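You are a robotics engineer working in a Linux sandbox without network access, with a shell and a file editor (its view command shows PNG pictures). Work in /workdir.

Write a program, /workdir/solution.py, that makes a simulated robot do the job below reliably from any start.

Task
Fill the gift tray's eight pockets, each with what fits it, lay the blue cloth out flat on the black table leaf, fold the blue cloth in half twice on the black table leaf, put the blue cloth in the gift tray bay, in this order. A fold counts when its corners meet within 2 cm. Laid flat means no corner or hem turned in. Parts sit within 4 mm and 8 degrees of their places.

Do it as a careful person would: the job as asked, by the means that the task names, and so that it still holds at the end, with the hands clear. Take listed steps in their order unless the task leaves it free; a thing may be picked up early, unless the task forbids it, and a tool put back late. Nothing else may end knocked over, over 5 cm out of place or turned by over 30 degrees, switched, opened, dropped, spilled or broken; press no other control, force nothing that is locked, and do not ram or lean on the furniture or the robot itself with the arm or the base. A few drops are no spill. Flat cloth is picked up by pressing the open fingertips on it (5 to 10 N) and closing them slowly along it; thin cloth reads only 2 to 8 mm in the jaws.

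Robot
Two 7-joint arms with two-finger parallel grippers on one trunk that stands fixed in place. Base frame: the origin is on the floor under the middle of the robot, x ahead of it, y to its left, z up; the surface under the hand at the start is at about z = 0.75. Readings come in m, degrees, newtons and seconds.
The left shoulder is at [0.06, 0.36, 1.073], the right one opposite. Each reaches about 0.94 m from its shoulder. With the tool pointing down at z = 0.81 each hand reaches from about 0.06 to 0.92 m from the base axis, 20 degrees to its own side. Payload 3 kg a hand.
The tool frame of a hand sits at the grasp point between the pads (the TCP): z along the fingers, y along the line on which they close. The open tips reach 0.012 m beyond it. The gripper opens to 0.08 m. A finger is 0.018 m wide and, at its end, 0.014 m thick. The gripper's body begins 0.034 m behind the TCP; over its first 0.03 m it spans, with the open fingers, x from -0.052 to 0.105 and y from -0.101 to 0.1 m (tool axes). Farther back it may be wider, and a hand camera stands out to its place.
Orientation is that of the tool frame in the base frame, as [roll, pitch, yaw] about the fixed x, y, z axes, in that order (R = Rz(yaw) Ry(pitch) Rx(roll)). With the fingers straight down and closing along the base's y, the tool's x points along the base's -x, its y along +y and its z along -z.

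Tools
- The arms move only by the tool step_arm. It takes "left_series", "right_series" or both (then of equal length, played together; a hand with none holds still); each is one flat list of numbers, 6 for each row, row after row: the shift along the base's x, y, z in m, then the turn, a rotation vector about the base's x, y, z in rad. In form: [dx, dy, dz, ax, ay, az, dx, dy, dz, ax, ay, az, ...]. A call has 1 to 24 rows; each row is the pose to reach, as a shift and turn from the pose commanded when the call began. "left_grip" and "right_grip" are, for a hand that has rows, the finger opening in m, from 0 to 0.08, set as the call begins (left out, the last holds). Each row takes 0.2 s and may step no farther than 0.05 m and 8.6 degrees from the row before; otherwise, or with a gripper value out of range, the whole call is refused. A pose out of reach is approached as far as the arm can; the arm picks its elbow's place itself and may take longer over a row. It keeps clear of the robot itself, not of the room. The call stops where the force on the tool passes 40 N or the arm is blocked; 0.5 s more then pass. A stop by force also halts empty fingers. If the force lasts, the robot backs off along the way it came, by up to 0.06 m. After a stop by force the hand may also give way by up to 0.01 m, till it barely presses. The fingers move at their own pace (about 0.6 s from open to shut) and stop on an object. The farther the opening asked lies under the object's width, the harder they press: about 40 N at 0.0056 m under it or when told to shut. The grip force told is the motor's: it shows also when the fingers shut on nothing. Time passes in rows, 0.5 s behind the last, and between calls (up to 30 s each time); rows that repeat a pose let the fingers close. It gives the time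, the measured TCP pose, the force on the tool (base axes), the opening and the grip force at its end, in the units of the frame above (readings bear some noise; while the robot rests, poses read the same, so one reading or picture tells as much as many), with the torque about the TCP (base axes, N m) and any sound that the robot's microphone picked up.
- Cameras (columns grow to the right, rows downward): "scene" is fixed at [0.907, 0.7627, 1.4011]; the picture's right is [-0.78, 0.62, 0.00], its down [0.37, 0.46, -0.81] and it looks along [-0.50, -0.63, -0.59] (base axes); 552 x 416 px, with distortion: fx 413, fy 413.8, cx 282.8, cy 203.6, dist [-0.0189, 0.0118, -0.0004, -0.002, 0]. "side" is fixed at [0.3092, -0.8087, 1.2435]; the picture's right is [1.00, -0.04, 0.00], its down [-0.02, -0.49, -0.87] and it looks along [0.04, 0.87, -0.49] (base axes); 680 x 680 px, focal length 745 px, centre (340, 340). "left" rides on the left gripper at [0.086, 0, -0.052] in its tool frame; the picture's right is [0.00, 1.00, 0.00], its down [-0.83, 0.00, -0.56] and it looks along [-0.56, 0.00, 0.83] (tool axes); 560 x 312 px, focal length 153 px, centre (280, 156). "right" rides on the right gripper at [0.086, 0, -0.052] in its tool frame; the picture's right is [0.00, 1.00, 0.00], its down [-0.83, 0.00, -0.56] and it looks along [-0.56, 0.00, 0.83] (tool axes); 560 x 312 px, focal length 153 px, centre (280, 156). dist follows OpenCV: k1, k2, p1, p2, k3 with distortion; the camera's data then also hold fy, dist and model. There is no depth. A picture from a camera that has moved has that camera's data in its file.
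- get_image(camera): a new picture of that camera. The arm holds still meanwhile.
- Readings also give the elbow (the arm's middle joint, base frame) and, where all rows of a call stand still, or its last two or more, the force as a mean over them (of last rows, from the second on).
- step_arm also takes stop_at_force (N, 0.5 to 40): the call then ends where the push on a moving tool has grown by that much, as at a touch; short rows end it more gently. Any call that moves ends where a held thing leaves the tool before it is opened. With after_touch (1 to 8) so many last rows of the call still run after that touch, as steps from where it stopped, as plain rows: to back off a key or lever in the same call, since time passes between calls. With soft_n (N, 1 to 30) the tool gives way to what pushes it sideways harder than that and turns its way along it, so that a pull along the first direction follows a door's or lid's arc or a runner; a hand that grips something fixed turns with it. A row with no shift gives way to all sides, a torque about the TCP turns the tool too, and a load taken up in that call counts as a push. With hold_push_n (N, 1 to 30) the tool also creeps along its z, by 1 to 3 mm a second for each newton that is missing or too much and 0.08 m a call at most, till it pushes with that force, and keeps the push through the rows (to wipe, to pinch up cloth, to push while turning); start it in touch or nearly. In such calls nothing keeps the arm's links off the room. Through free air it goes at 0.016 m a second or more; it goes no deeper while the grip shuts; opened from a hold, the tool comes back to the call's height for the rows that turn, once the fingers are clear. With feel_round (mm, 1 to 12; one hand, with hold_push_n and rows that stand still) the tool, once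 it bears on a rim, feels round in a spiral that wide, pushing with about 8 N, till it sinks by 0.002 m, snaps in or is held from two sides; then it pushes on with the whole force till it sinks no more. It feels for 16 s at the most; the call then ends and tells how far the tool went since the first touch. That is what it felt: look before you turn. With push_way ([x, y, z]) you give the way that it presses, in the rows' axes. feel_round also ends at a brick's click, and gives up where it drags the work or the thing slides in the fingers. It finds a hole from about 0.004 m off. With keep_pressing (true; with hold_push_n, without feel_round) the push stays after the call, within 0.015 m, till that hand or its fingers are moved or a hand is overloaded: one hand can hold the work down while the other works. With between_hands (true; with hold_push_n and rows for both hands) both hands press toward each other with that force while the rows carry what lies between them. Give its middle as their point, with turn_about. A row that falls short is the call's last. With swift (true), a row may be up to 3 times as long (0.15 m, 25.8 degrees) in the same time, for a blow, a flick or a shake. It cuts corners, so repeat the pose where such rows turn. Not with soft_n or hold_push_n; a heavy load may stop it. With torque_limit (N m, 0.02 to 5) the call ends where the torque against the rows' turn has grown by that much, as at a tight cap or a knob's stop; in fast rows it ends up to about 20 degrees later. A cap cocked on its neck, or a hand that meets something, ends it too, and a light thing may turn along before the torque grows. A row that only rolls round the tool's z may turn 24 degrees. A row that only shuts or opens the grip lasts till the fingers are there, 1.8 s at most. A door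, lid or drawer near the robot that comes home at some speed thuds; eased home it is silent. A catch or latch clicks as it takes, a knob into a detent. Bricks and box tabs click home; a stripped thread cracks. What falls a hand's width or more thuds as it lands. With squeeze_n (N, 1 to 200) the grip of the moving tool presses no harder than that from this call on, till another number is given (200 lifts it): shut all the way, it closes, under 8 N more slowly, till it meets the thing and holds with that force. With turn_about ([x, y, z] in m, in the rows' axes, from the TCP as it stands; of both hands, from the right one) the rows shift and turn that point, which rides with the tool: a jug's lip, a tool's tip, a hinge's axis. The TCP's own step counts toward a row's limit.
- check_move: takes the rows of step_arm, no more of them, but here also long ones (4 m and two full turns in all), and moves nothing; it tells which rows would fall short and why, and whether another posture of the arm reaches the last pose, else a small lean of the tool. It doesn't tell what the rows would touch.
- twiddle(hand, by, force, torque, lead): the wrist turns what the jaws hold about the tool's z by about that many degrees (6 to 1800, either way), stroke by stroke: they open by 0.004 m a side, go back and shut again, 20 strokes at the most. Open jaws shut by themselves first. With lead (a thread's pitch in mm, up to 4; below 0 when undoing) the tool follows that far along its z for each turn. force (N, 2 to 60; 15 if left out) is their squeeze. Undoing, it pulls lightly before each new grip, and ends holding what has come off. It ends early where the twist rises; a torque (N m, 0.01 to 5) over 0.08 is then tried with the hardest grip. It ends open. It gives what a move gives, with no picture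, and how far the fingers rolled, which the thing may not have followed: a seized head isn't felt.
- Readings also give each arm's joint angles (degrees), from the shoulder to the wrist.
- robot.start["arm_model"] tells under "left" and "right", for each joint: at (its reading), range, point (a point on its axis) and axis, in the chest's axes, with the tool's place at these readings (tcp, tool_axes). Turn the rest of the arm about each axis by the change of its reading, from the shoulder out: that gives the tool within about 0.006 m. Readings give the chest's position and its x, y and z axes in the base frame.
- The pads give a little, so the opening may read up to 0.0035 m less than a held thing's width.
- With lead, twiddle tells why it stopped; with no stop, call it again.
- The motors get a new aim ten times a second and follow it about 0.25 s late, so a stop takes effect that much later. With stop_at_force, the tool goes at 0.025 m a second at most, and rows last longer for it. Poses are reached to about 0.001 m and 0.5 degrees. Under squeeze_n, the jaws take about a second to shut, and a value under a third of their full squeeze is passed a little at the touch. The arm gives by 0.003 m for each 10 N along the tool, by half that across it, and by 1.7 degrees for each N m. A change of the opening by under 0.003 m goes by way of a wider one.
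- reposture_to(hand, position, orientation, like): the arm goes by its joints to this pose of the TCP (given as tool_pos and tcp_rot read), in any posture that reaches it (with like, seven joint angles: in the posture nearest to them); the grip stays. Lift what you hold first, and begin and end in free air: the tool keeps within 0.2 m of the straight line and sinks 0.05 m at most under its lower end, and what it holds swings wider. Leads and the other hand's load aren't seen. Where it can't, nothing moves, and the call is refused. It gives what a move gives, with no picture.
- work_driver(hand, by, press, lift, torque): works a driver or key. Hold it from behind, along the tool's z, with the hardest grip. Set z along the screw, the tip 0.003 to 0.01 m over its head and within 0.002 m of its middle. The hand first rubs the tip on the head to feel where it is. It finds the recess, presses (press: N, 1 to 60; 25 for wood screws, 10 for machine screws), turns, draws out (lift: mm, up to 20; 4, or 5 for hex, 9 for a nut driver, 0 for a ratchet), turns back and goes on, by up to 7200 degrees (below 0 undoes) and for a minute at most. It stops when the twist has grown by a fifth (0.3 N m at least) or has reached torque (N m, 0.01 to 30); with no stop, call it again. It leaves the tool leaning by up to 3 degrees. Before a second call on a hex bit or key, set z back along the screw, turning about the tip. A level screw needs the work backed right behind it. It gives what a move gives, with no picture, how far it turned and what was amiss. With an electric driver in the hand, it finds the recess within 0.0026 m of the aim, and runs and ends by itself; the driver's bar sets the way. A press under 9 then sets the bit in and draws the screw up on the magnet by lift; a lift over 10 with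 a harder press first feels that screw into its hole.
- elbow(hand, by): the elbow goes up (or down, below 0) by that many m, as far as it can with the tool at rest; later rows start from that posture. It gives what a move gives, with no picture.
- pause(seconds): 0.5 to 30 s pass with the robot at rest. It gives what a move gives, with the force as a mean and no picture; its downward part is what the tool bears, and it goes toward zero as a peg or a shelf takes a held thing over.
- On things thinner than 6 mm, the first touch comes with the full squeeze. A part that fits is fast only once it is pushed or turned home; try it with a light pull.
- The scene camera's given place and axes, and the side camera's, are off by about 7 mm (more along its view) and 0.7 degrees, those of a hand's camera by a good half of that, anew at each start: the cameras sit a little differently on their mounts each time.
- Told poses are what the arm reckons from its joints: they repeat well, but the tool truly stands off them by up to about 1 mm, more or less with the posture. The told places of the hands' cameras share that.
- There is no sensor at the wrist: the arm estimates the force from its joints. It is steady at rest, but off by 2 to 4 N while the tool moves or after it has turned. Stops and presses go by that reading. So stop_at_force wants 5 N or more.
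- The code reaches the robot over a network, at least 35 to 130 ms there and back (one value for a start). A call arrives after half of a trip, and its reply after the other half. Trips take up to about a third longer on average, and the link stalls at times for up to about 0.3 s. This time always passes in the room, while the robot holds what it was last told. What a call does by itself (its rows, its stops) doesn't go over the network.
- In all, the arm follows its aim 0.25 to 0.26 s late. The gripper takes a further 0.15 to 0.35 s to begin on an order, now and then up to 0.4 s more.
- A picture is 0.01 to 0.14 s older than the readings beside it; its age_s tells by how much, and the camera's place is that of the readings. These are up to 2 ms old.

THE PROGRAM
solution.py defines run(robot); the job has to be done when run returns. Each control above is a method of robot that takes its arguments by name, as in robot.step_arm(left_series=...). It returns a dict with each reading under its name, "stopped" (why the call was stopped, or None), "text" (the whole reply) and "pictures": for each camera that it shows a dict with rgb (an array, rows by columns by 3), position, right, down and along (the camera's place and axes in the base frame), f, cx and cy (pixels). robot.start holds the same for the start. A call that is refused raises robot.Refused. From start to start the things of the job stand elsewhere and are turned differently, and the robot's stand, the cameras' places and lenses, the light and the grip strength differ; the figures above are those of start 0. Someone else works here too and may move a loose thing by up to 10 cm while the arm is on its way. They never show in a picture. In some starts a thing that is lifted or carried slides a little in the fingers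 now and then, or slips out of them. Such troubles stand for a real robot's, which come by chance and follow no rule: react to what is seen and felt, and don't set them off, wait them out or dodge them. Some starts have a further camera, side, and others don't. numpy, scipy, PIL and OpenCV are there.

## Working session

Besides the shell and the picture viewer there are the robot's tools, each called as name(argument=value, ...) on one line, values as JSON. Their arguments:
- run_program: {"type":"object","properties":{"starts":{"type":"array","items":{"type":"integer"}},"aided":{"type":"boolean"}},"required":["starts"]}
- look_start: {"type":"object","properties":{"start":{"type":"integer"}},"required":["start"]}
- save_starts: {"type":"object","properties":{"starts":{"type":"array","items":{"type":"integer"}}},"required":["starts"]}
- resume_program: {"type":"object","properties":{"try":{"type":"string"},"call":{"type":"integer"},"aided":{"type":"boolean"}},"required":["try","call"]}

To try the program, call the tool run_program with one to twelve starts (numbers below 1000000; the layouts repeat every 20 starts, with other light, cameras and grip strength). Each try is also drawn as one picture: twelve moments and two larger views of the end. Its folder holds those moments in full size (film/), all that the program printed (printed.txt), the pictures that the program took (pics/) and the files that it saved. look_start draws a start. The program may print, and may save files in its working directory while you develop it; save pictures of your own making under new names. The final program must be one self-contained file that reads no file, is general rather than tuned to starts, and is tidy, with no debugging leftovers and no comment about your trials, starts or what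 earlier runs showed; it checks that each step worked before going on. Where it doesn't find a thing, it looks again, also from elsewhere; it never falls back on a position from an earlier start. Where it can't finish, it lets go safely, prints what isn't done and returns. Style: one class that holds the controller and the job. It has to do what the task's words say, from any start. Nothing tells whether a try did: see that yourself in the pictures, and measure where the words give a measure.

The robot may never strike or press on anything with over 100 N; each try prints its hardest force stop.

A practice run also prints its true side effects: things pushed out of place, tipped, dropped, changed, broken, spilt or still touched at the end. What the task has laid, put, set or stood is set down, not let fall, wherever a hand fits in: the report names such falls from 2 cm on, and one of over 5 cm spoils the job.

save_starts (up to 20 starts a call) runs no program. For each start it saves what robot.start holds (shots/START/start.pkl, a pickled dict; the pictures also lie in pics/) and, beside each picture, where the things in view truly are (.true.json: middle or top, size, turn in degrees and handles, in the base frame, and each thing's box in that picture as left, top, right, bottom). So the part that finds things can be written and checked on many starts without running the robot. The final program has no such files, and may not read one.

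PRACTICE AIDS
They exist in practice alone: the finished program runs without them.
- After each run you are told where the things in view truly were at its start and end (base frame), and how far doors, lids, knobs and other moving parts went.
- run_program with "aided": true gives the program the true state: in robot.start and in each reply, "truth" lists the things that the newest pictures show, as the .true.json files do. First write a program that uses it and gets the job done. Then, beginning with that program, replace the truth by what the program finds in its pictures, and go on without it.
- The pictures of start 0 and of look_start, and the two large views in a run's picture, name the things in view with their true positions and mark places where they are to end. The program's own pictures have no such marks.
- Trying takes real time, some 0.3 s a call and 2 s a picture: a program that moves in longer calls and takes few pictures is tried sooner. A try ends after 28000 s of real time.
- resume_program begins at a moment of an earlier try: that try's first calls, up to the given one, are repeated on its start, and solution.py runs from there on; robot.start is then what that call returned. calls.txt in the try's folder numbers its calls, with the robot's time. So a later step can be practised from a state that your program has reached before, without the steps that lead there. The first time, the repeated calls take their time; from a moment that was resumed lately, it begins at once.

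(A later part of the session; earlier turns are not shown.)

run_program(starts=[20,37,41,46,30,59], aided=true)

```text
start 20: the program ran to its end; ended at 855 s after 504 calls; force stops 0; side effects: none; picture: runs/041_start20/film.png
truly, at the start (base frame, m): gift tray middle [0.382, -0.228, 0.758], turned -7.0 degrees; cleaner bottle middle [0.398, 0.32, 0.763], turned -135.0 degrees; mini driver middle [0.54, 0.131, 0.758], turned -135.0 degrees; lens brush middle [0.529, 0.256, 0.759], turned -170.0 degrees; gel pot middle [0.429, 0.208, 0.761], turned -27.0 degrees; pad pot middle [0.492, 0.573, 0.76], turned -49.0 degrees; screw vial middle [0.584, 0.356, 0.763], turned 23.0 degrees; hook box middle [0.517, 0.337, 0.759], turned -8.0 degrees; wax cube middle [0.374, 0.414, 0.761], turned -104.0 degrees; blue cloth middle [0.392, 0.049, 0.765], its own corners [[0.362, 0.155, 0.751], [0.368, 0.041, 0.75], [0.42, -0.065, 0.751], [0.458, 0.119, 0.751]], 35% lying open; black table leaf top [0.418, 0.1, 0.75], turned -90.0 degrees; gift tray bay top [0.389, -0.17, 0.753], turned -7.0 degrees; right temple arm middle [0.748, -0.148, 0.78], turned to 0.0 degrees (shut 88.0, open 0.0); corner tab middle [0.641, 0.219, 0.807], turned to 5.0 degrees (shut 0.0, open 90.0); box near end wall middle [0.646, 0.266, 0.806], turned to 3.0 degrees (shut 0.0, open 90.0); corner tab middle [0.641, 0.217, 0.804], turned to 0.0 degrees (shut 0.0, open 90.0)
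truly, at the end (base frame, m): gift tray middle [0.382, -0.228, 0.758], turned -7.0 degrees; cleaner bottle middle [0.147, 0.114, 0.059], turned -21.0 degrees; mini driver middle [0.338, -0.259, 0.762], turned -8.0 degrees; lens brush middle [0.429, -0.27, 0.763], turned -7.0 degrees; gel pot middle [0.435, -0.315, 0.765], turned 40.0 degrees; pad pot middle [0.392, -0.344, 0.764], turned -78.0 degrees; screw vial middle [0.434, -0.356, 0.767], turned -1.0 degrees; hook box middle [0.305, -0.334, 0.763], turned -7.0 degrees; wax cube middle [0.35, -0.34, 0.765], turned -97.0 degrees; blue cloth middle [0.391, 0.09, 0.752], its own corners [[0.272, 0.215, 0.751], [0.278, -0.028, 0.754], [0.506, -0.029, 0.751], [0.465, 0.21, 0.751]], 87% lying open; black table leaf top [0.418, 0.1, 0.75], turned -90.0 degrees; gift tray bay top [0.389, -0.169, 0.753], turned -7.0 degrees; corner tab middle [0.641, 0.219, 0.807], turned to 5.0 degrees (shut 0.0, open 90.0); box near end wall middle [0.646, 0.266, 0.806], turned to 3.0 degrees (shut 0.0, open 90.0); box near end wall middle [0.645, 0.264, 0.803], turned to 0.0 degrees (shut 0.0, open 90.0); corner tab middle [0.641, 0.217, 0.804], turned to 0.0 degrees (shut 0.0, open 90.0)
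truly, parts that move: right temple arm turns from 88 (shut) to 0 (open) degrees: 0 at the start, 0 to 0 on the way, 0 at the end; corner tab turns from 0 (shut) to 90 (open) degrees: 5 at the start, 0 to 5 on the way, 5 at the end; box near end wall turns from 0 (shut) to 90 (open) degrees: 3 at the start, 0 to 90 on the way, 90 at the end; corner tab turns from 0 (shut) to 90 (open) degrees: 0 at the start, 0 to 0 on the way, 0 at the end; box near end wall turns from 0 (shut) to 90 (open) degrees: 3 at the start, 3 to 3 on the way, 3 at the end; box near end wall turns from 0 (shut) to 90 (open) degrees: 0 at the start, 0 to 0 on the way, 0 at the end; left temple arm turns from 85 (shut) to 0 (open) degrees: -0 at the start, -0 to -0 on the way, -0 at the end; corner tab turns from 0 (shut) to 90 (open) degrees: 0 at the start, 0 to 90 on the way, 90 at the end
7 823 504

start 37: the program ran to its end; ended at 912 s after 472 calls; force stops 4, the hardest at 40 N; side effects: none; picture: runs/041_start37/film.png
truly, at the start (base frame, m): gift tray middle [0.315, -0.347, 0.758], turned -2.0 degrees; cleaner bottle middle [0.384, 0.43, 0.763], turned -15.0 degrees; mini driver middle [0.413, 0.093, 0.758], turned -10.0 degrees; lens brush middle [0.331, 0.247, 0.759], turned -148.0 degrees; gel pot middle [0.296, 0.145, 0.761], turned 88.0 degrees; pad pot middle [0.376, 0.339, 0.76], turned 3.0 degrees; screw vial middle [0.505, 0.357, 0.763], turned -138.0 degrees; hook box middle [0.488, 0.153, 0.759], turned -53.0 degrees; wax cube middle [0.428, 0.215, 0.761], turned -14.0 degrees; blue cloth middle [0.299, -0.014, 0.766], its own corners [[0.261, 0.079, 0.751], [0.285, -0.024, 0.75], [0.318, -0.125, 0.751], [0.365, 0.06, 0.752]], 35%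 lying open; black table leaf top [0.368, 0.0, 0.75], turned -90.0 degrees; gift tray bay top [0.317, -0.288, 0.753], turned -2.0 degrees; left temple arm middle [0.6, -0.159, 0.779], turned to -0.0 degrees (shut 85.0, open 0.0); right temple arm middle [0.698, -0.248, 0.78], turned to 0.0 degrees (shut 88.0, open 0.0); clear glasses middle [0.696, -0.154, 0.775], turned 136.0 degrees; black lens cloth middle [0.729, -0.252, 0.754], its own corners [[0.656, -0.198, 0.752], [0.725, -0.238, 0.753], [0.79, -0.308, 0.769], [0.74, -0.251, 0.753]], 73% lying open
truly, at the end (base frame, m): gift tray middle [0.314, -0.349, 0.758], turned -2.0 degrees; cleaner bottle middle [0.275, -0.422, 0.767], turned -2.0 degrees; mini driver middle [0.271, -0.384, 0.762], turned 178.0 degrees; lens brush middle [0.363, -0.387, 0.763], turned -2.0 degrees; gel pot middle [0.372, -0.429, 0.765], turned 161.0 degrees; pad pot middle [0.334, -0.463, 0.764], turned 121.0 degrees; screw vial middle [0.377, -0.471, 0.767], turned -158.0 degrees; hook box middle [0.245, -0.463, 0.763], turned -2.0 degrees; wax cube middle [0.292, -0.464, 0.765], turned -2.0 degrees; blue cloth middle [0.298, 0.0, 0.756], its own corners [[0.346, 0.16, 0.756], [0.259, 0.026, 0.751], [0.216, -0.131, 0.759], [0.391, -0.032, 0.751]], 56% lying open; black table leaf top [0.368, 0.0, 0.75], turned -90.0 degrees; gift tray bay top [0.316, -0.29, 0.753], turned -2.0 degrees; corner tab middle [0.591, 0.117, 0.804], turned to 0.0 degrees (shut 0.0, open 90.0); corner tab middle [0.591, 0.119, 0.807], turned to 5.0 degrees (shut 0.0, open 90.0); box near end wall middle [0.595, 0.164, 0.803], turned to 0.0 degrees (shut 0.0, open 90.0); torn plastic bag middle [0.516, 0.534, 0.752], its own corners [[0.471, 0.433, 0.752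], [0.563, 0.433, 0.751], [0.563, 0.643, 0.753], [0.471, 0.643, 0.753]], 100% lying open
truly, parts that move: left temple arm turns from 85 (shut) to 0 (open) degrees: -0 at the start, -0 to -0 on the way, -0 at the end; right temple arm turns from 88 (shut) to 0 (open) degrees: 0 at the start, 0 to 0 on the way, 0 at the end; tuck flap turns from 0 (shut) to 105 (open) degrees: 90 at the start, 90 to 90 on the way, 90 at the end; lid ear turns from 0 (shut) to 90 (open) degrees: 0 at the start, 0 to 0 on the way, 0 at the end; lid ear turns from 0 (shut) to 90 (open) degrees: 0 at the start, 0 to 0 on the way, 0 at the end; lid ear turns from 0 (shut) to 90 (open) degrees: 90 at the start, 90 to 90 on the way, 90 at the end; lid ear turns from 0 (shut) to 90 (open) degrees: 0 at the start, 0 to 90 on the way, 90 at the end; corner tab turns from 0 (shut) to 90 (open) degrees: 5 at the start, 0 to 5 on the way, 5 at the end
8 1244 472

start 41: the program ran to its end; ended at 1361 s after 726 calls; force stops 0; side effects: none; picture: runs/041_start41/film.png
truly, at the start (base frame, m): gift tray middle [0.601, -0.296, 0.758], turned -176.0 degrees; cleaner bottle middle [0.518, 0.28, 0.763], turned 78.0 degrees; mini driver middle [0.681, 0.234, 0.758], turned 26.0 degrees; lens brush middle [0.726, 0.116, 0.759], turned 73.0 degrees; gel pot middle [0.786, 0.15, 0.761], turned 84.0 degrees; pad pot middle [0.609, 0.414, 0.76], turned 111.0 degrees; screw vial middle [0.75, 0.051, 0.763], turned -114.0 degrees; hook box middle [0.592, 0.196, 0.759], turned 142.0 degrees; wax cube middle [0.597, 0.361, 0.761], turned 139.0 degrees; blue cloth middle [0.561, 0.006, 0.766], its own corners [[0.554, 0.106, 0.751], [0.539, 0.008, 0.751], [0.509, -0.045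, 0.753], [0.6, 0.002, 0.75]], 26% lying open; black table leaf top [0.618, 0.0, 0.75], turned -90.0 degrees; gift tray bay top [0.604, -0.355, 0.753], turned -176.0 degrees; box near end wall middle [0.846, 0.166, 0.806], turned to 3.0 degrees (shut 0.0, open 90.0); corner tab middle [0.841, 0.119, 0.807], turned to 5.0 degrees (shut 0.0, open 90.0); corner tab middle [0.841, 0.116, 0.804], turned to 0.0 degrees (shut 0.0, open 90.0); corner tab middle [0.854, 0.212, 0.805], turned to 0.0 degrees (shut 0.0, open 90.0)
truly, at the end (base frame, m): gift tray middle [0.601, -0.293, 0.758], turned -175.0 degrees; cleaner bottle middle [0.63, -0.216, 0.767], turned -175.0 degrees; mini driver middle [0.64, -0.252, 0.762], turned -175.0 degrees; lens brush middle [0.548, -0.26, 0.763], turned -175.0 degrees; gel pot middle [0.532, -0.219, 0.765], turned 131.0 degrees; pad pot middle [0.566, -0.18, 0.764], turned 105.0 degrees; screw vial middle [0.523, -0.178, 0.767], turned -116.0 degrees; hook box middle [0.655, -0.171, 0.763], turned 5.0 degrees; wax cube middle [0.609, -0.175, 0.765], turned 95.0 degrees; blue cloth middle [0.607, 0.144, 0.762], its own corners [[0.649, 0.015, 0.759], [0.624, 0.129, 0.751], [0.576, 0.307, 0.751], [0.573, 0.119, 0.759]], 38% lying open; black table leaf top [0.618, 0.0, 0.75], turned -90.0 degrees; gift tray bay top [0.606, -0.352, 0.753], turned -175.0 degrees; corner tab middle [0.854, 0.212, 0.805], turned to 0.0 degrees (shut 0.0, open 90.0); lid ear middle [0.862, 0.256, 0.804], turned to 0.0 degrees (shut 0.0, open 90.0); box near end wall middle [0.846, 0.166, 0.806], turned to 3.0 degrees (shut 0.0, open 90.0); box near end wall middle [0.841, 0.403, 0.766], turned to 90.0 degrees (shut 0.0, open 90.0)
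truly, parts that move: box near end wall turns from 0 (shut) to 90 (open) degrees: 3 at the start, 0 to 90 on the way, 90 at the end; corner tab turns from 0 (shut) to 90 (open) degrees: 5 at the start, 0 to 5 on the way, 5 at the end; corner tab turns from 0 (shut) to 90 (open) degrees: 0 at the start, 0 to 0 on the way, 0 at the end; lid ear turns from 0 (shut) to 90 (open) degrees: 90 at the start, 90 to 90 on the way, 90 at the end; lid ear turns from 0 (shut) to 90 (open) degrees: 0 at the start, 0 to 0 on the way, 0 at the end; corner tab turns from 0 (shut) to 90 (open) degrees: 0 at the start, 0 to 90 on the way, 0 at the end; left temple arm turns from 85 (shut) to 0 (open) degrees: -0 at the start, -0 to -0 on the way, -0 at the end; right temple arm turns from 88 (shut) to 0 (open) degrees: 0 at the start, 0 to 0 on the way, 0 at the end
8 1851 726

start 46: the program ran to its end; ended at 948 s after 511 calls; force stops 0; side effects: none; picture: runs/041_start46/film.png
truly, at the start (base frame, m): gift tray middle [0.389, -0.338, 0.758], turned 3.0 degrees; cleaner bottle middle [0.33, 0.39, 0.763], turned -174.0 degrees; mini driver middle [0.341, 0.51, 0.758], turned 68.0 degrees; lens brush middle [0.563, 0.141, 0.759], turned -96.0 degrees; gel pot middle [0.496, 0.373, 0.761], turned 3.0 degrees; pad pot middle [0.279, 0.334, 0.76], turned -123.0 degrees; screw vial middle [0.574, 0.288, 0.763], turned -46.0 degrees; hook box middle [0.338, 0.236, 0.759], turned -13.0 degrees; wax cube middle [0.295, -0.015, 0.761], turned 41.0 degrees; blue cloth middle [0.452, 0.026, 0.766], its own corners [[0.393, 0.118, 0.751], [0.427, 0.004, 0.752], [0.448, -0.039, 0.774], [0.494, 0.109, 0.751]], 31% lying open; black table leaf top [0.418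, 0.05, 0.75], turned -90.0 degrees; gift tray bay top [0.386, -0.279, 0.753], turned 3.0 degrees; left temple arm middle [0.65, -0.109, 0.779], turned to -0.0 degrees (shut 85.0, open 0.0); right temple arm middle [0.748, -0.198, 0.78], turned to 0.0 degrees (shut 88.0, open 0.0); clear glasses middle [0.746, -0.104, 0.775], turned 136.0 degrees; black lens cloth middle [0.779, -0.202, 0.754], its own corners [[0.706, -0.148, 0.752], [0.775, -0.188, 0.753], [0.84, -0.258, 0.769], [0.79, -0.201, 0.753]], 73% lying open
truly, at the end (base frame, m): gift tray middle [0.389, -0.337, 0.758], turned 3.0 degrees; cleaner bottle middle [0.356, -0.413, 0.767], turned 3.0 degrees; mini driver middle [0.348, -0.376, 0.762], turned 3.0 degrees; lens brush middle [0.44, -0.371, 0.763], turned 2.0 degrees; gel pot middle [0.453, -0.411, 0.765], turned 83.0 degrees; pad pot middle [0.279, 0.334, 0.76], turned -123.0 degrees; screw vial middle [0.461, -0.454, 0.767], turned -59.0 degrees; hook box middle [0.33, -0.455, 0.763], turned 3.0 degrees; wax cube middle [0.375, -0.453, 0.765], turned 3.0 degrees; blue cloth middle [0.39, -0.006, 0.753], its own corners [[0.281, 0.11, 0.751], [0.277, -0.122, 0.751], [0.501, -0.125, 0.751], [0.492, 0.104, 0.759]], 87% lying open; black table leaf top [0.418, 0.05, 0.75], turned -90.0 degrees; gift tray bay top [0.386, -0.278, 0.753], turned 3.0 degrees; corner tab middle [0.641, 0.167, 0.804], turned to 0.0 degrees (shut 0.0, open 90.0); corner tab middle [0.641, 0.169, 0.806], turned to 0.0 degrees (shut 0.0, open 90.0); left temple arm middle [0.65, -0.109, 0.779], turned to -0.0 degrees (shut 85.0, open 0.0); box near end wall middle [0.645, 0.214, 0.803], turned to 0.0 degrees (shut 0.0, open 90.0)
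truly, parts that move: left temple arm turns from 85 (shut) to 0 (open) degrees: -0 at the start, -0 to -0 on the way, -0 at the end; right temple arm turns from 88 (shut) to 0 (open) degrees: 0 at the start, 0 to 0 on the way, 0 at the end; corner tab turns from 0 (shut) to 90 (open) degrees: 0 at the start, 0 to 5 on the way, 0 at the end; lid ear turns from 0 (shut) to 90 (open) degrees: 0 at the start, 0 to 0 on the way, 0 at the end; corner tab turns from 0 (shut) to 90 (open) degrees: 0 at the start, 0 to 0 on the way, 0 at the end; lid ear turns from 0 (shut) to 90 (open) degrees: 0 at the start, 0 to 0 on the way, 0 at the end; corner tab turns from 0 (shut) to 90 (open) degrees: 0 at the start, 0 to 90 on the way, 90 at the end; box near end wall turns from 0 (shut) to 90 (open) degrees: 3 at the start, 3 to 3 on the way, 3 at the end
7 1200 511

start 30: the program ran to its end; ended at 1216 s after 661 calls; force stops 1, the hardest at 40 N; side effects: none; picture: runs/041_start30/film.png
truly, at the start (base frame, m): gift tray middle [0.44, -0.283, 0.758], turned 9.0 degrees; cleaner bottle middle [0.417, 0.253, 0.763], turned -158.0 degrees; mini driver middle [0.348, 0.411, 0.758], turned -64.0 degrees; lens brush middle [0.447, 0.433, 0.759], turned 54.0 degrees; gel pot middle [0.493, 0.331, 0.761], turned 132.0 degrees; pad pot middle [0.577, 0.063, 0.76], turned -173.0 degrees; screw vial middle [0.602, 0.132, 0.763], turned -86.0 degrees; hook box middle [0.477, 0.166, 0.759], turned 38.0 degrees; wax cube middle [0.529, 0.4, 0.761], turned -179.0 degrees; blue cloth middle [0.435, 0.018, 0.768], its own corners [[0.42, 0.122, 0.751], [0.406, 0.011, 0.752], [0.385, -0.054, 0.761], [0.49, 0.029, 0.751]], 28% lying open; black table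 leaf top [0.468, 0.05, 0.75], turned -90.0 degrees; gift tray bay top [0.431, -0.225, 0.753], turned 9.0 degrees; corner tab middle [0.691, 0.169, 0.807], turned to 5.0 degrees (shut 0.0, open 90.0); box near end wall middle [0.696, 0.216, 0.806], turned to 3.0 degrees (shut 0.0, open 90.0); corner tab middle [0.691, 0.167, 0.804], turned to 0.0 degrees (shut 0.0, open 90.0); box near end wall middle [0.695, 0.214, 0.803], turned to 0.0 degrees (shut 0.0, open 90.0)
truly, at the end (base frame, m): gift tray middle [0.44, -0.284, 0.758], turned 9.0 degrees; cleaner bottle middle [0.416, -0.364, 0.767], turned 9.0 degrees; mini driver middle [0.404, -0.328, 0.762], turned 9.0 degrees; lens brush middle [0.496, -0.313, 0.763], turned 9.0 degrees; gel pot middle [0.515, -0.354, 0.765], turned -135.0 degrees; pad pot middle [0.482, -0.394, 0.764], turned 180.0 degrees; screw vial middle [0.526, -0.393, 0.767], turned -82.0 degrees; hook box middle [0.395, -0.409, 0.763], turned 9.0 degrees; wax cube middle [0.441, -0.402, 0.765], turned -171.0 degrees; blue cloth middle [0.476, 0.032, 0.754], its own corners [[0.367, 0.142, 0.756], [0.382, -0.093, 0.751], [0.479, -0.081, 0.751], [0.541, 0.15, 0.769]], 71% lying open; black table leaf top [0.468, 0.05, 0.75], turned -90.0 degrees; gift tray bay top [0.431, -0.226, 0.753], turned 9.0 degrees; corner tab middle [0.691, 0.169, 0.807], turned to 5.0 degrees (shut 0.0, open 90.0); box near end wall middle [0.695, 0.214, 0.803], turned to 0.0 degrees (shut 0.0, open 90.0); box near end wall middle [0.696, 0.216, 0.806], turned to 3.0 degrees (shut 0.0, open 90.0); left temple arm middle [0.7, -0.109, 0.779], turned to -0.0 degrees (shut 85.0, open 0.0)
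truly, parts that move: corner tab turns from 0 (shut) to 90 (open) degrees: 5 at the start, 0 to 5 on the way, 5 at the end; box near end wall turns from 0 (shut) to 90 (open) degrees: 3 at the start, 3 to 3 on the way, 3 at the end; corner tab turns from 0 (shut) to 90 (open) degrees: 0 at the start, 0 to 0 on the way, 0 at the end; box near end wall turns from 0 (shut) to 90 (open) degrees: 0 at the start, 0 to 0 on the way, 0 at the end; corner tab turns from 0 (shut) to 90 (open) degrees: 0 at the start, 0 to 90 on the way, 5 at the end; lid ear turns from 0 (shut) to 90 (open) degrees: 0 at the start, 0 to 0 on the way, 0 at the end; lid ear turns from 0 (shut) to 90 (open) degrees: 0 at the start, 0 to 0 on the way, 0 at the end; box near end wall turns from 0 (shut) to 90 (open) degrees: 3 at the start, 0 to 90 on the way, 0 at the end
8 1696 661

start 59: the program ran to its end; ended at 1112 s after 577 calls; force stops 0; side effects: none; picture: runs/041_start59/film.png
truly, at the start (base frame, m): gift tray middle [0.58, -0.331, 0.758], turned 87.0 degrees; cleaner bottle middle [0.672, 0.016, 0.763], turned -86.0 degrees; mini driver middle [0.463, 0.165, 0.758], turned -165.0 degrees; lens brush middle [0.599, 0.19, 0.759], turned 42.0 degrees; gel pot middle [0.464, 0.07, 0.761], turned -25.0 degrees; pad pot middle [0.678, 0.185, 0.76], turned 44.0 degrees; screw vial middle [0.734, 0.078, 0.763], turned 171.0 degrees; hook box middle [0.607, 0.063, 0.759], turned -133.0 degrees; wax cube middle [0.573, 0.333, 0.761], turned 33.0 degrees; blue cloth middle [0.56, -0.078, 0.764], its own corners [[0.536, 0.016, 0.751], [0.543, -0.088, 0.75], [0.607, -0.204, 0.751], [0.629, 0.003, 0.751]], 39% lying open; black table leaf top [0.568, -0.05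, 0.75], turned -90.0 degrees; gift tray bay top [0.521, -0.328, 0.753], turned 87.0 degrees; corner tab middle [0.791, 0.069, 0.807], turned to 5.0 degrees (shut 0.0, open 90.0); corner tab middle [0.791, 0.067, 0.804], turned to 0.0 degrees (shut 0.0, open 90.0); box near end wall middle [0.796, 0.116, 0.806], turned to 3.0 degrees (shut 0.0, open 90.0); box near end wall middle [0.795, 0.114, 0.803], turned to 0.0 degrees (shut 0.0, open 90.0)
truly, at the end (base frame, m): gift tray middle [0.582, -0.333, 0.758], turned 88.0 degrees; cleaner bottle middle [0.655, -0.371, 0.767], turned 88.0 degrees; mini driver middle [0.618, -0.375, 0.762], turned 87.0 degrees; lens brush middle [0.621, -0.283, 0.763], turned 88.0 degrees; gel pot middle [0.664, -0.274, 0.765], turned 137.0 degrees; pad pot middle [0.697, -0.314, 0.764], turned 24.0 degrees; screw vial middle [0.706, -0.27, 0.767], turned 156.0 degrees; hook box middle [0.696, -0.402, 0.763], turned -92.0 degrees; wax cube middle [0.698, -0.355, 0.765], turned -2.0 degrees; blue cloth middle [0.518, -0.012, 0.753], its own corners [[0.433, 0.121, 0.751], [0.417, -0.106, 0.756], [0.61, -0.146, 0.751], [0.629, 0.099, 0.751]], 82% lying open; black table leaf top [0.568, -0.05, 0.75], turned -90.0 degrees; gift tray bay top [0.523, -0.331, 0.753], turned 88.0 degrees; corner tab middle [0.791, 0.069, 0.807], turned to 5.0 degrees (shut 0.0, open 90.0); corner tab middle [0.791, 0.067, 0.804], turned to 0.0 degrees (shut 0.0, open 90.0); box near end wall middle [0.795, 0.114, 0.803], turned to 0.0 degrees (shut 0.0, open 90.0); box near end wall middle [0.796, 0.116, 0.806], turned to 3.0 degrees (shut 0.0, open 90.0)
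truly, parts that move: corner tab turns from 0 (shut) to 90 (open) degrees: 5 at the start, 0 to 5 on the way, 5 at the end; corner tab turns from 0 (shut) to 90 (open) degrees: 0 at the start, 0 to 0 on the way, 0 at the end; box near end wall turns from 0 (shut) to 90 (open) degrees: 3 at the start, 3 to 3 on the way, 3 at the end; box near end wall turns from 0 (shut) to 90 (open) degrees: 0 at the start, 0 to 0 on the way, 0 at the end; lid ear turns from 0 (shut) to 90 (open) degrees: 90 at the start, 90 to 90 on the way, 90 at the end; lid ear turns from 0 (shut) to 90 (open) degrees: 0 at the start, 0 to 0 on the way, 0 at the end; lid ear turns from 0 (shut) to 90 (open) degrees: 0 at the start, 0 to 0 on the way, 0 at the end; corner tab turns from 0 (shut) to 90 (open) degrees: 0 at the start, 0 to 90 on the way, 0 at the end
8 1496 577
```

```bash
cd /workdir && ls && wc -l src/*.py && cat src/h_cloth.py
```

```text
__pycache__
build.py
core.py
cs.py
cv.py
dev0.py
devlog.py
ed.py
exp.py
off.py
pics
runs
sh.py
shots
show.py
sol_full.py
solution.py
src
start0
su.py
tmp
tools_a.py
zoom.py
zoom2.py
   81 src/a_head.py
   54 src/b_geom.py
  104 src/c_move.py
  208 src/d_see.py
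  139 src/e_find.py
  266 src/f_parts.py
   93 src/g_cloth_see.py
  242 src/h_cloth.py
   14 src/z_run.py
 1201 total
    # ------------------------------------------------------------------ holding the cloth

    def level(self, hands, z, **options):
        return self.move({hand: [self.at_height(self.pose[hand], z)] for hand in hands}, **options)

    def stay(self, hands, **options):
        return self.move({hand: [self.pose[hand]] for hand in hands}, **options)

    def press(self, poses, opening, push):
        """Sets the fingertips on the cloth at these poses and presses them down."""
        if not self.travel({hand: self.at_height(pose, TOUCH + 0.05) for hand, pose in poses.items()}, grip=opening):
            return False
        self.level(poses, TOUCH + 0.006, step=0.005, stop_at_force=10)
        return (self.stay(poses, rest=3, hold_push_n=push)
                and all(np.linalg.norm((self.pose[hand] - pose)[:3]) < 0.02 for hand, pose in poses.items()))

    def pinch(self, poses, opening=0.034, thickness=ONE_PLY):
        """Pinches the cloth up at these poses. If a hand has less than that in its jaws, all let go again."""
        if self.press(poses, opening, 7):
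            self.stay(poses, rest=1, hold_push_n=7, grip=0, squeeze_n=7.5)
            self.stay(poses, rest=1, hold_push_n=4, grip=0, squeeze_n=30)
            if self.has_cloth(poses, thickness):
                return True
            self.smooth_out(poses, opening)
        self.level(poses, TRAVEL, step=0.02)
        return False

    def has_cloth(self, hands, thickness=ONE_PLY):
        return all(thickness < self.gap(hand) < 0.014 for hand in hands)

    def let_go(self, hands):
        self.stay(hands, grip=0.016)
        self.level(hands, TRAVEL, step=0.02)
        return True

    def smooth_out(self, hands, opening=0.036):
        """Lets go by opening the fingers while they press, which undoes the pleat of the pinch."""
        self.stay(hands, rest=2, hold_push_n=5)
        self.stay(hands, rest=1, hold_push_n=5, grip=opening)
        self.level(hands, TRAVEL, step=0.02)
        return True

    def slide(self, poses, shifts, opening):
        """Presses on the cloth and slides each hand by its shift."""
        if self.press(poses, opening, 5):
            self.move({hand: [self.pose[hand] + np.r_[shifts[hand], 0, 0, 0]] for hand in poses}, step=0.004, hold_push_n=5)
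        self.level(poses, TRAVEL, step=0.02)

    def abreast(self, hold, station):
        """The poses of the holding hands, back to back about a station (x, y, z, bearing from right to left)."""
        bearing = station[3]
        return {hand: np.r_[station[:2] + SIDE[hand] * hold.span / 2 * self.heading(bearing), station[2],
                            (bearing - 180, hold.lean) if hand == "left" else (bearing, 0)] for hand in hold.hands}

    def carry(self, hold, *stations, step=0.02, **options):
        """Takes the hands through these stations. Tells whether they got there with the cloth."""
        way = []
        for station in stations:
            turns = int(abs(station[3] - hold.station[3]) / 7) + 2
            way += [self.abreast(hold, at) for at in np.linspace(hold.station, station, turns)[1:]]
            hold.station = np.array(station)
        return (self.move({hand: [poses[hand] for poses in way] for hand in hold.hands}, step=step, **options)
                and self.has_cloth(hold.hands))

    def lift(self, hold):
        x, y, z, bearing = hold.station
        return self.carry(hold, (x, y, max(z, TOUCH + hold.hang - 0.02), bearing), step=0.015)

    def swing_down(self, hold, end, bearing, way=1, drag=0.05, floor=0.0):
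        """Lays the hanging cloth down along an arc, so that it trails behind the hands, which stop at end."""
        ahead, angles = way * self.heading(bearing - 90), np.radians(np.arange(0, 91, 10))
        behind = 0.02 + hold.hang * (1 - np.sin(angles)) + (drag - 0.02) * (1 - angles / angles[-1])
        points = [(behind[0], hold.hang + 0.04)] + list(zip(behind, SKIM + (hold.hang - SKIM) * np.cos(angles)))
        stations = [np.r_[end - back * ahead, TOUCH + floor + z, bearing] for back, z in points + [(0, hold.low)]]
        return self.lift(hold) and self.carry(hold, stations[0], rest=2) and self.carry(hold, *stations[1:])

    def draw_on(self, hold, end):
        """Lowers the hanging cloth in front of the leaf and draws it on over the edge, which irons it."""
        edge = self.leaf[0] - LEAF[0] / 2
        x = edge - np.clip((edge - STAND) / 4, 0.02, 0.035)
        shoulder = self.shoulder("left")
        y = min(end[1], shoulder[1] - 0.11 - np.sqrt(max(0, 0.27 ** 2 - (x - shoulder[0]) ** 2)))
        skim = TOUCH + SKIM
        return (self.lift(hold) and self.carry(hold, (x, y, TOUCH + hold.hang + 0.03, 90), rest=2)
                and self.carry(hold, (x, y, skim, 90), (edge, (y + end[1]) / 2, skim, 90), (edge + 0.03, end[1], skim, 90),
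                               (end[0] - 0.05, end[1], skim, 90), (*end, TOUCH + hold.low, 90)))

    def put_back(self):
        """Sets the cloth down on the leaf if a hand still holds it."""
        hands = [hand for hand in HANDS if self.has_cloth([hand])]
        if not hands:
            return
        self.level(HANDS, TABLE + 0.37, step=0.03)
        back = self.spot[0] - np.mean([self.pose[hand][0] for hand in hands])
        self.move({hand: [self.pose[hand] + [back, 0, 0, 0, 0]] for hand in HANDS}, step=0.03)
        hand = hands[-1]
        self.stay(set(HANDS) - {hand}, grip=0.04)
        self.make_room(hand)
        way = [np.r_[self.spot + [0, 0.07 + y * SIDE[hand]], z, -45 * SIDE[hand], 0]
               for y, z in ((-0.17, TABLE + 0.37), (-0.17, TABLE + 0.33), (0.15, TOUCH + SKIM), (0.18, TOUCH + 0.006))]
        if self.go(hand, *way, step=0.025) or self.pose[hand][0] > self.leaf[0] - 0.1:
            self.go(hand, self.at_height(self.pose[hand], TOUCH + 0.006), stop_at_force=10)
            self.smooth_out([hand])

    # ------------------------------------------------------------------ laying the cloth flat

    def choose_hem(self, cloth, last):
        """The two tips that most likely end one hem, for the left and the right hand, and the way (1 or -1 along x)
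        in which that hem leads. last is the way that was tried before."""
        choices = []
        for first, second in permutations(cloth.tips, 2):
            length = (second.index - first.index) % len(cloth.outline) * 0.001
            chord = second.place - first.place
            for way, left, right in ((1, second, first), (-1, first, second)):
                cost = min(first.doubt, 6) + min(second.doubt, 6) + (self.wrap(self.bearing(way * chord) - 90) / 55) ** 2
                cost += min(max((length - CLOTH - 0.015) / 0.015, (CLOTH - 0.02 - length) / 0.05, 0), 5 + 5 * length)
                cost += 0.7 * (way < 0) + 1.6 * (way == last) + 8 * (length < 0.1)
                choices.append((cost, left, right, way))
        return min(choices, key=lambda choice: choice[0])[1:]

    def corner_pose(self, hand, tip, way):
        """The pinch at a corner of the hem that is to lead that way."""
        sense = way * SIDE[hand]
        hem = tip.inward + 45 * sense
        spot = tip.place + HEM_INSET * self.heading(hem) + EDGE_INSET * self.heading(hem - 90 * sense)
        spot = spot + max(0, 85 - tip.angle) * 0.0003 * self.heading(tip.inward)
        return np.r_[spot, TOUCH, np.clip(self.wrap(hem + 90 * SIDE[hand]), -110, 110) - 90 * SIDE[hand], 0]

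    def bring_near(self, cloth, tips):
        """Slides the cloth toward the work spot if one of the tips is out of the hands' room. Tells whether it did."""
        places = np.array([tip.place for tip in tips]) - self.spot
        shift = np.maximum((-0.135, -0.24) - places.min(0), 0) + np.minimum((0.135, 0.26) - places.max(0), 0)
        if not shift.any():
            return False
        inner = cloth.spots.reshape(-1, 2)[ndimage.distance_transform_edt(cloth.mask).argmax()]
        hand = "left" if inner[1] > 0.1 else "right"
        self.make_room(hand)
        self.slide({hand: np.r_[inner, TOUCH, 0, 0]}, {hand: shift + 0.01 * np.sign(shift)}, 0.06)
        return True

    def take_hem(self, left, right, way):
        """Takes a corner in each hand and lifts the cloth; the left one is drawn aside first to make room."""
        pose = self.corner_pose("left", left, way)
        self.make_room("left")
        if not self.pinch({"left": pose}):
            return None
        spot = right.place + (CLOTH - 0.04) * self.heading(np.clip(self.wrap(self.bearing(left.place - right.place), 90), 60, 120))
        spot[0] = np.clip(spot[0], self.spot[0] - 0.1, self.spot[0] + 0.1)
        self.go("left", self.at_height(pose, TOUCH + 0.03), np.r_[spot, TOUCH + 0.04, np.clip(pose[3], -125, -55), 0], step=0.02)
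        self.travel({"right": self.at_height(self.corner_pose("right", right, way), TRAVEL)}, grip=0.08, rest=1)
        right = self.find_tip(right, self.look("right"))
        if not (right and np.linalg.norm(right.place - spot) > 0.17 and self.pinch({"right": self.corner_pose("right", right, way)})):
            return None
        station = np.r_[self.spot, TABLE + CLOTH + 0.03, 90]
        hold = Record(hands=HANDS, span=0.17, lean=0, hang=CLOTH - 0.04, low=0.003, station=station)
        if not (self.level(HANDS, TRAVEL, step=0.03) and self.carry(hold, station, step=0.03)):
            return None
        hold.span = CLOTH - 2 * HEM_INSET - 0.004
        if not self.carry(hold, station, step=0.003, stop_at_force=7):
            hold.span = self.pose["left"][1] - self.pose["right"][1] - 0.008
        return hold

    def drape(self, left, right, way):
        """Lifts the cloth by the hem between the two tips and lays it out on the work spot."""
        hold = self.take_hem(left, right, way)
        if not hold:
            return False
        end = self.spot + [way * (CLOTH / 2 - EDGE_INSET - 0.012), 0]
        laid = self.draw_on(hold, end) if way > 0 else self.swing_down(hold, end - [0.01, 0], 90, way, 0.07)
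        return laid and self.smooth_out(HANDS)

    def lay_flat(self):
        """Drapes the cloth by one hem after another till it lies flat. Returns its shape, or None."""
        way = 0
        for _ in range(12):
            cloth = self.see_cloth()
            if self.is_flat(cloth):
                return cloth
            left, right, choice = self.choose_hem(cloth, way)
            if not self.bring_near(cloth, (left, right)):
                way, self.cloth_at = choice, self.spot
                if not self.drape(left, right, way):
                    self.put_back()
        return None

    # ------------------------------------------------------------------ folding and packing the cloth

    def take_crease(self, hold, opening, thickness):
        """Pinches a pleat up at the hold's station; the hands line up apart before they close in."""
        above = self.at_height(hold.station, TRAVEL)
        if len(hold.hands) > 1:
            self.travel(self.abreast(Record(**{**vars(hold), "span": 0.24}), above), grip=opening)
            self.move({hand: [pose] for hand, pose in self.abreast(hold, above).items()}, step=0.015)
        return self.pinch(self.abreast(hold, hold.station), opening, thickness)

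    def fold_once(self, cloth):
        """Lifts the flat cloth by its middle line and lays it down doubled, aslant for the next fold."""
        bearing = self.wrap(cloth.yaw, 90, 90)
        middle = cloth.centre - 0.0045 * self.heading(bearing - 90)
        hold = Record(hands=HANDS, span=CLOTH - 0.045, lean=0, hang=0.11, low=0.012, station=np.r_[middle, TOUCH, bearing])
        return (self.take_crease(hold, 0.036, ONE_PLY) and self.swing_down(hold, self.spot + [0.035, 0.06], 135)
                and self.let_go(HANDS))

    def fold_again(self, strip):
        """Lifts both plies of the strip by its middle and lays it down doubled, with the new crease standing up."""
        bearing = self.wrap(strip.yaw, 90, 180)
        middle = strip.centre - 0.005 * self.heading(bearing - 90) - 0.003 * self.heading(bearing)
        hold = Record(hands=HANDS, span=0.102, lean=-16, hang=0.1, low=0.005, station=np.r_[middle, TOUCH, bearing])
        done = (self.take_crease(hold, 0.066, TWO_PLIES) and self.draw_on(hold, self.spot + [0.03, 0])
                and self.let_go(HANDS))
        if not any(self.has_cloth([hand]) for hand in HANDS):
            hold.span = 0.24
            self.carry(hold, self.at_height(hold.station, TRAVEL))
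        return done

    def fold(self):
        """Lays the cloth flat and folds it twice, afresh if a fold comes out crooked. Returns its shape, or None."""
        for _ in range(4):
            cloth = self.lay_flat()
            if cloth is None:
                return None
            for step, was, wanted in ((self.fold_once, self.is_flat, self.is_strip), (self.fold_again, self.is_strip, self.is_square)):
                for _ in range(3):
                    if was(cloth):
                        if not step(cloth):
                            self.put_back()
                        cloth = self.see_cloth()
                if not wanted(cloth):
                    break
            else:
                return cloth
        return None

    def move_folded(self, cloth, middle, yaw, floor):
        """Takes the folded cloth by its standing crease and lays it down about middle, the crease toward yaw."""
        ahead = self.wrap(cloth.yaw, 0, 90)
        own = (cloth.outline - cloth.centre) @ np.c_[self.heading(ahead), self.heading(ahead + 90)]
        crease = cloth.centre + (own[np.abs(own[:, 1]) < 0.02, 0].max() - 0.015) * self.heading(ahead)
        hold = Record(hands=["right"], span=0, lean=0, hang=0.095, low=0.012, station=np.r_[crease, TOUCH, ahead + 90])
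        return (self.take_crease(hold, 0.06, TWO_PLIES)
                and self.swing_down(hold, middle + 0.05 * self.heading(yaw), yaw + 90, floor=floor) and self.let_go(hold.hands))
```

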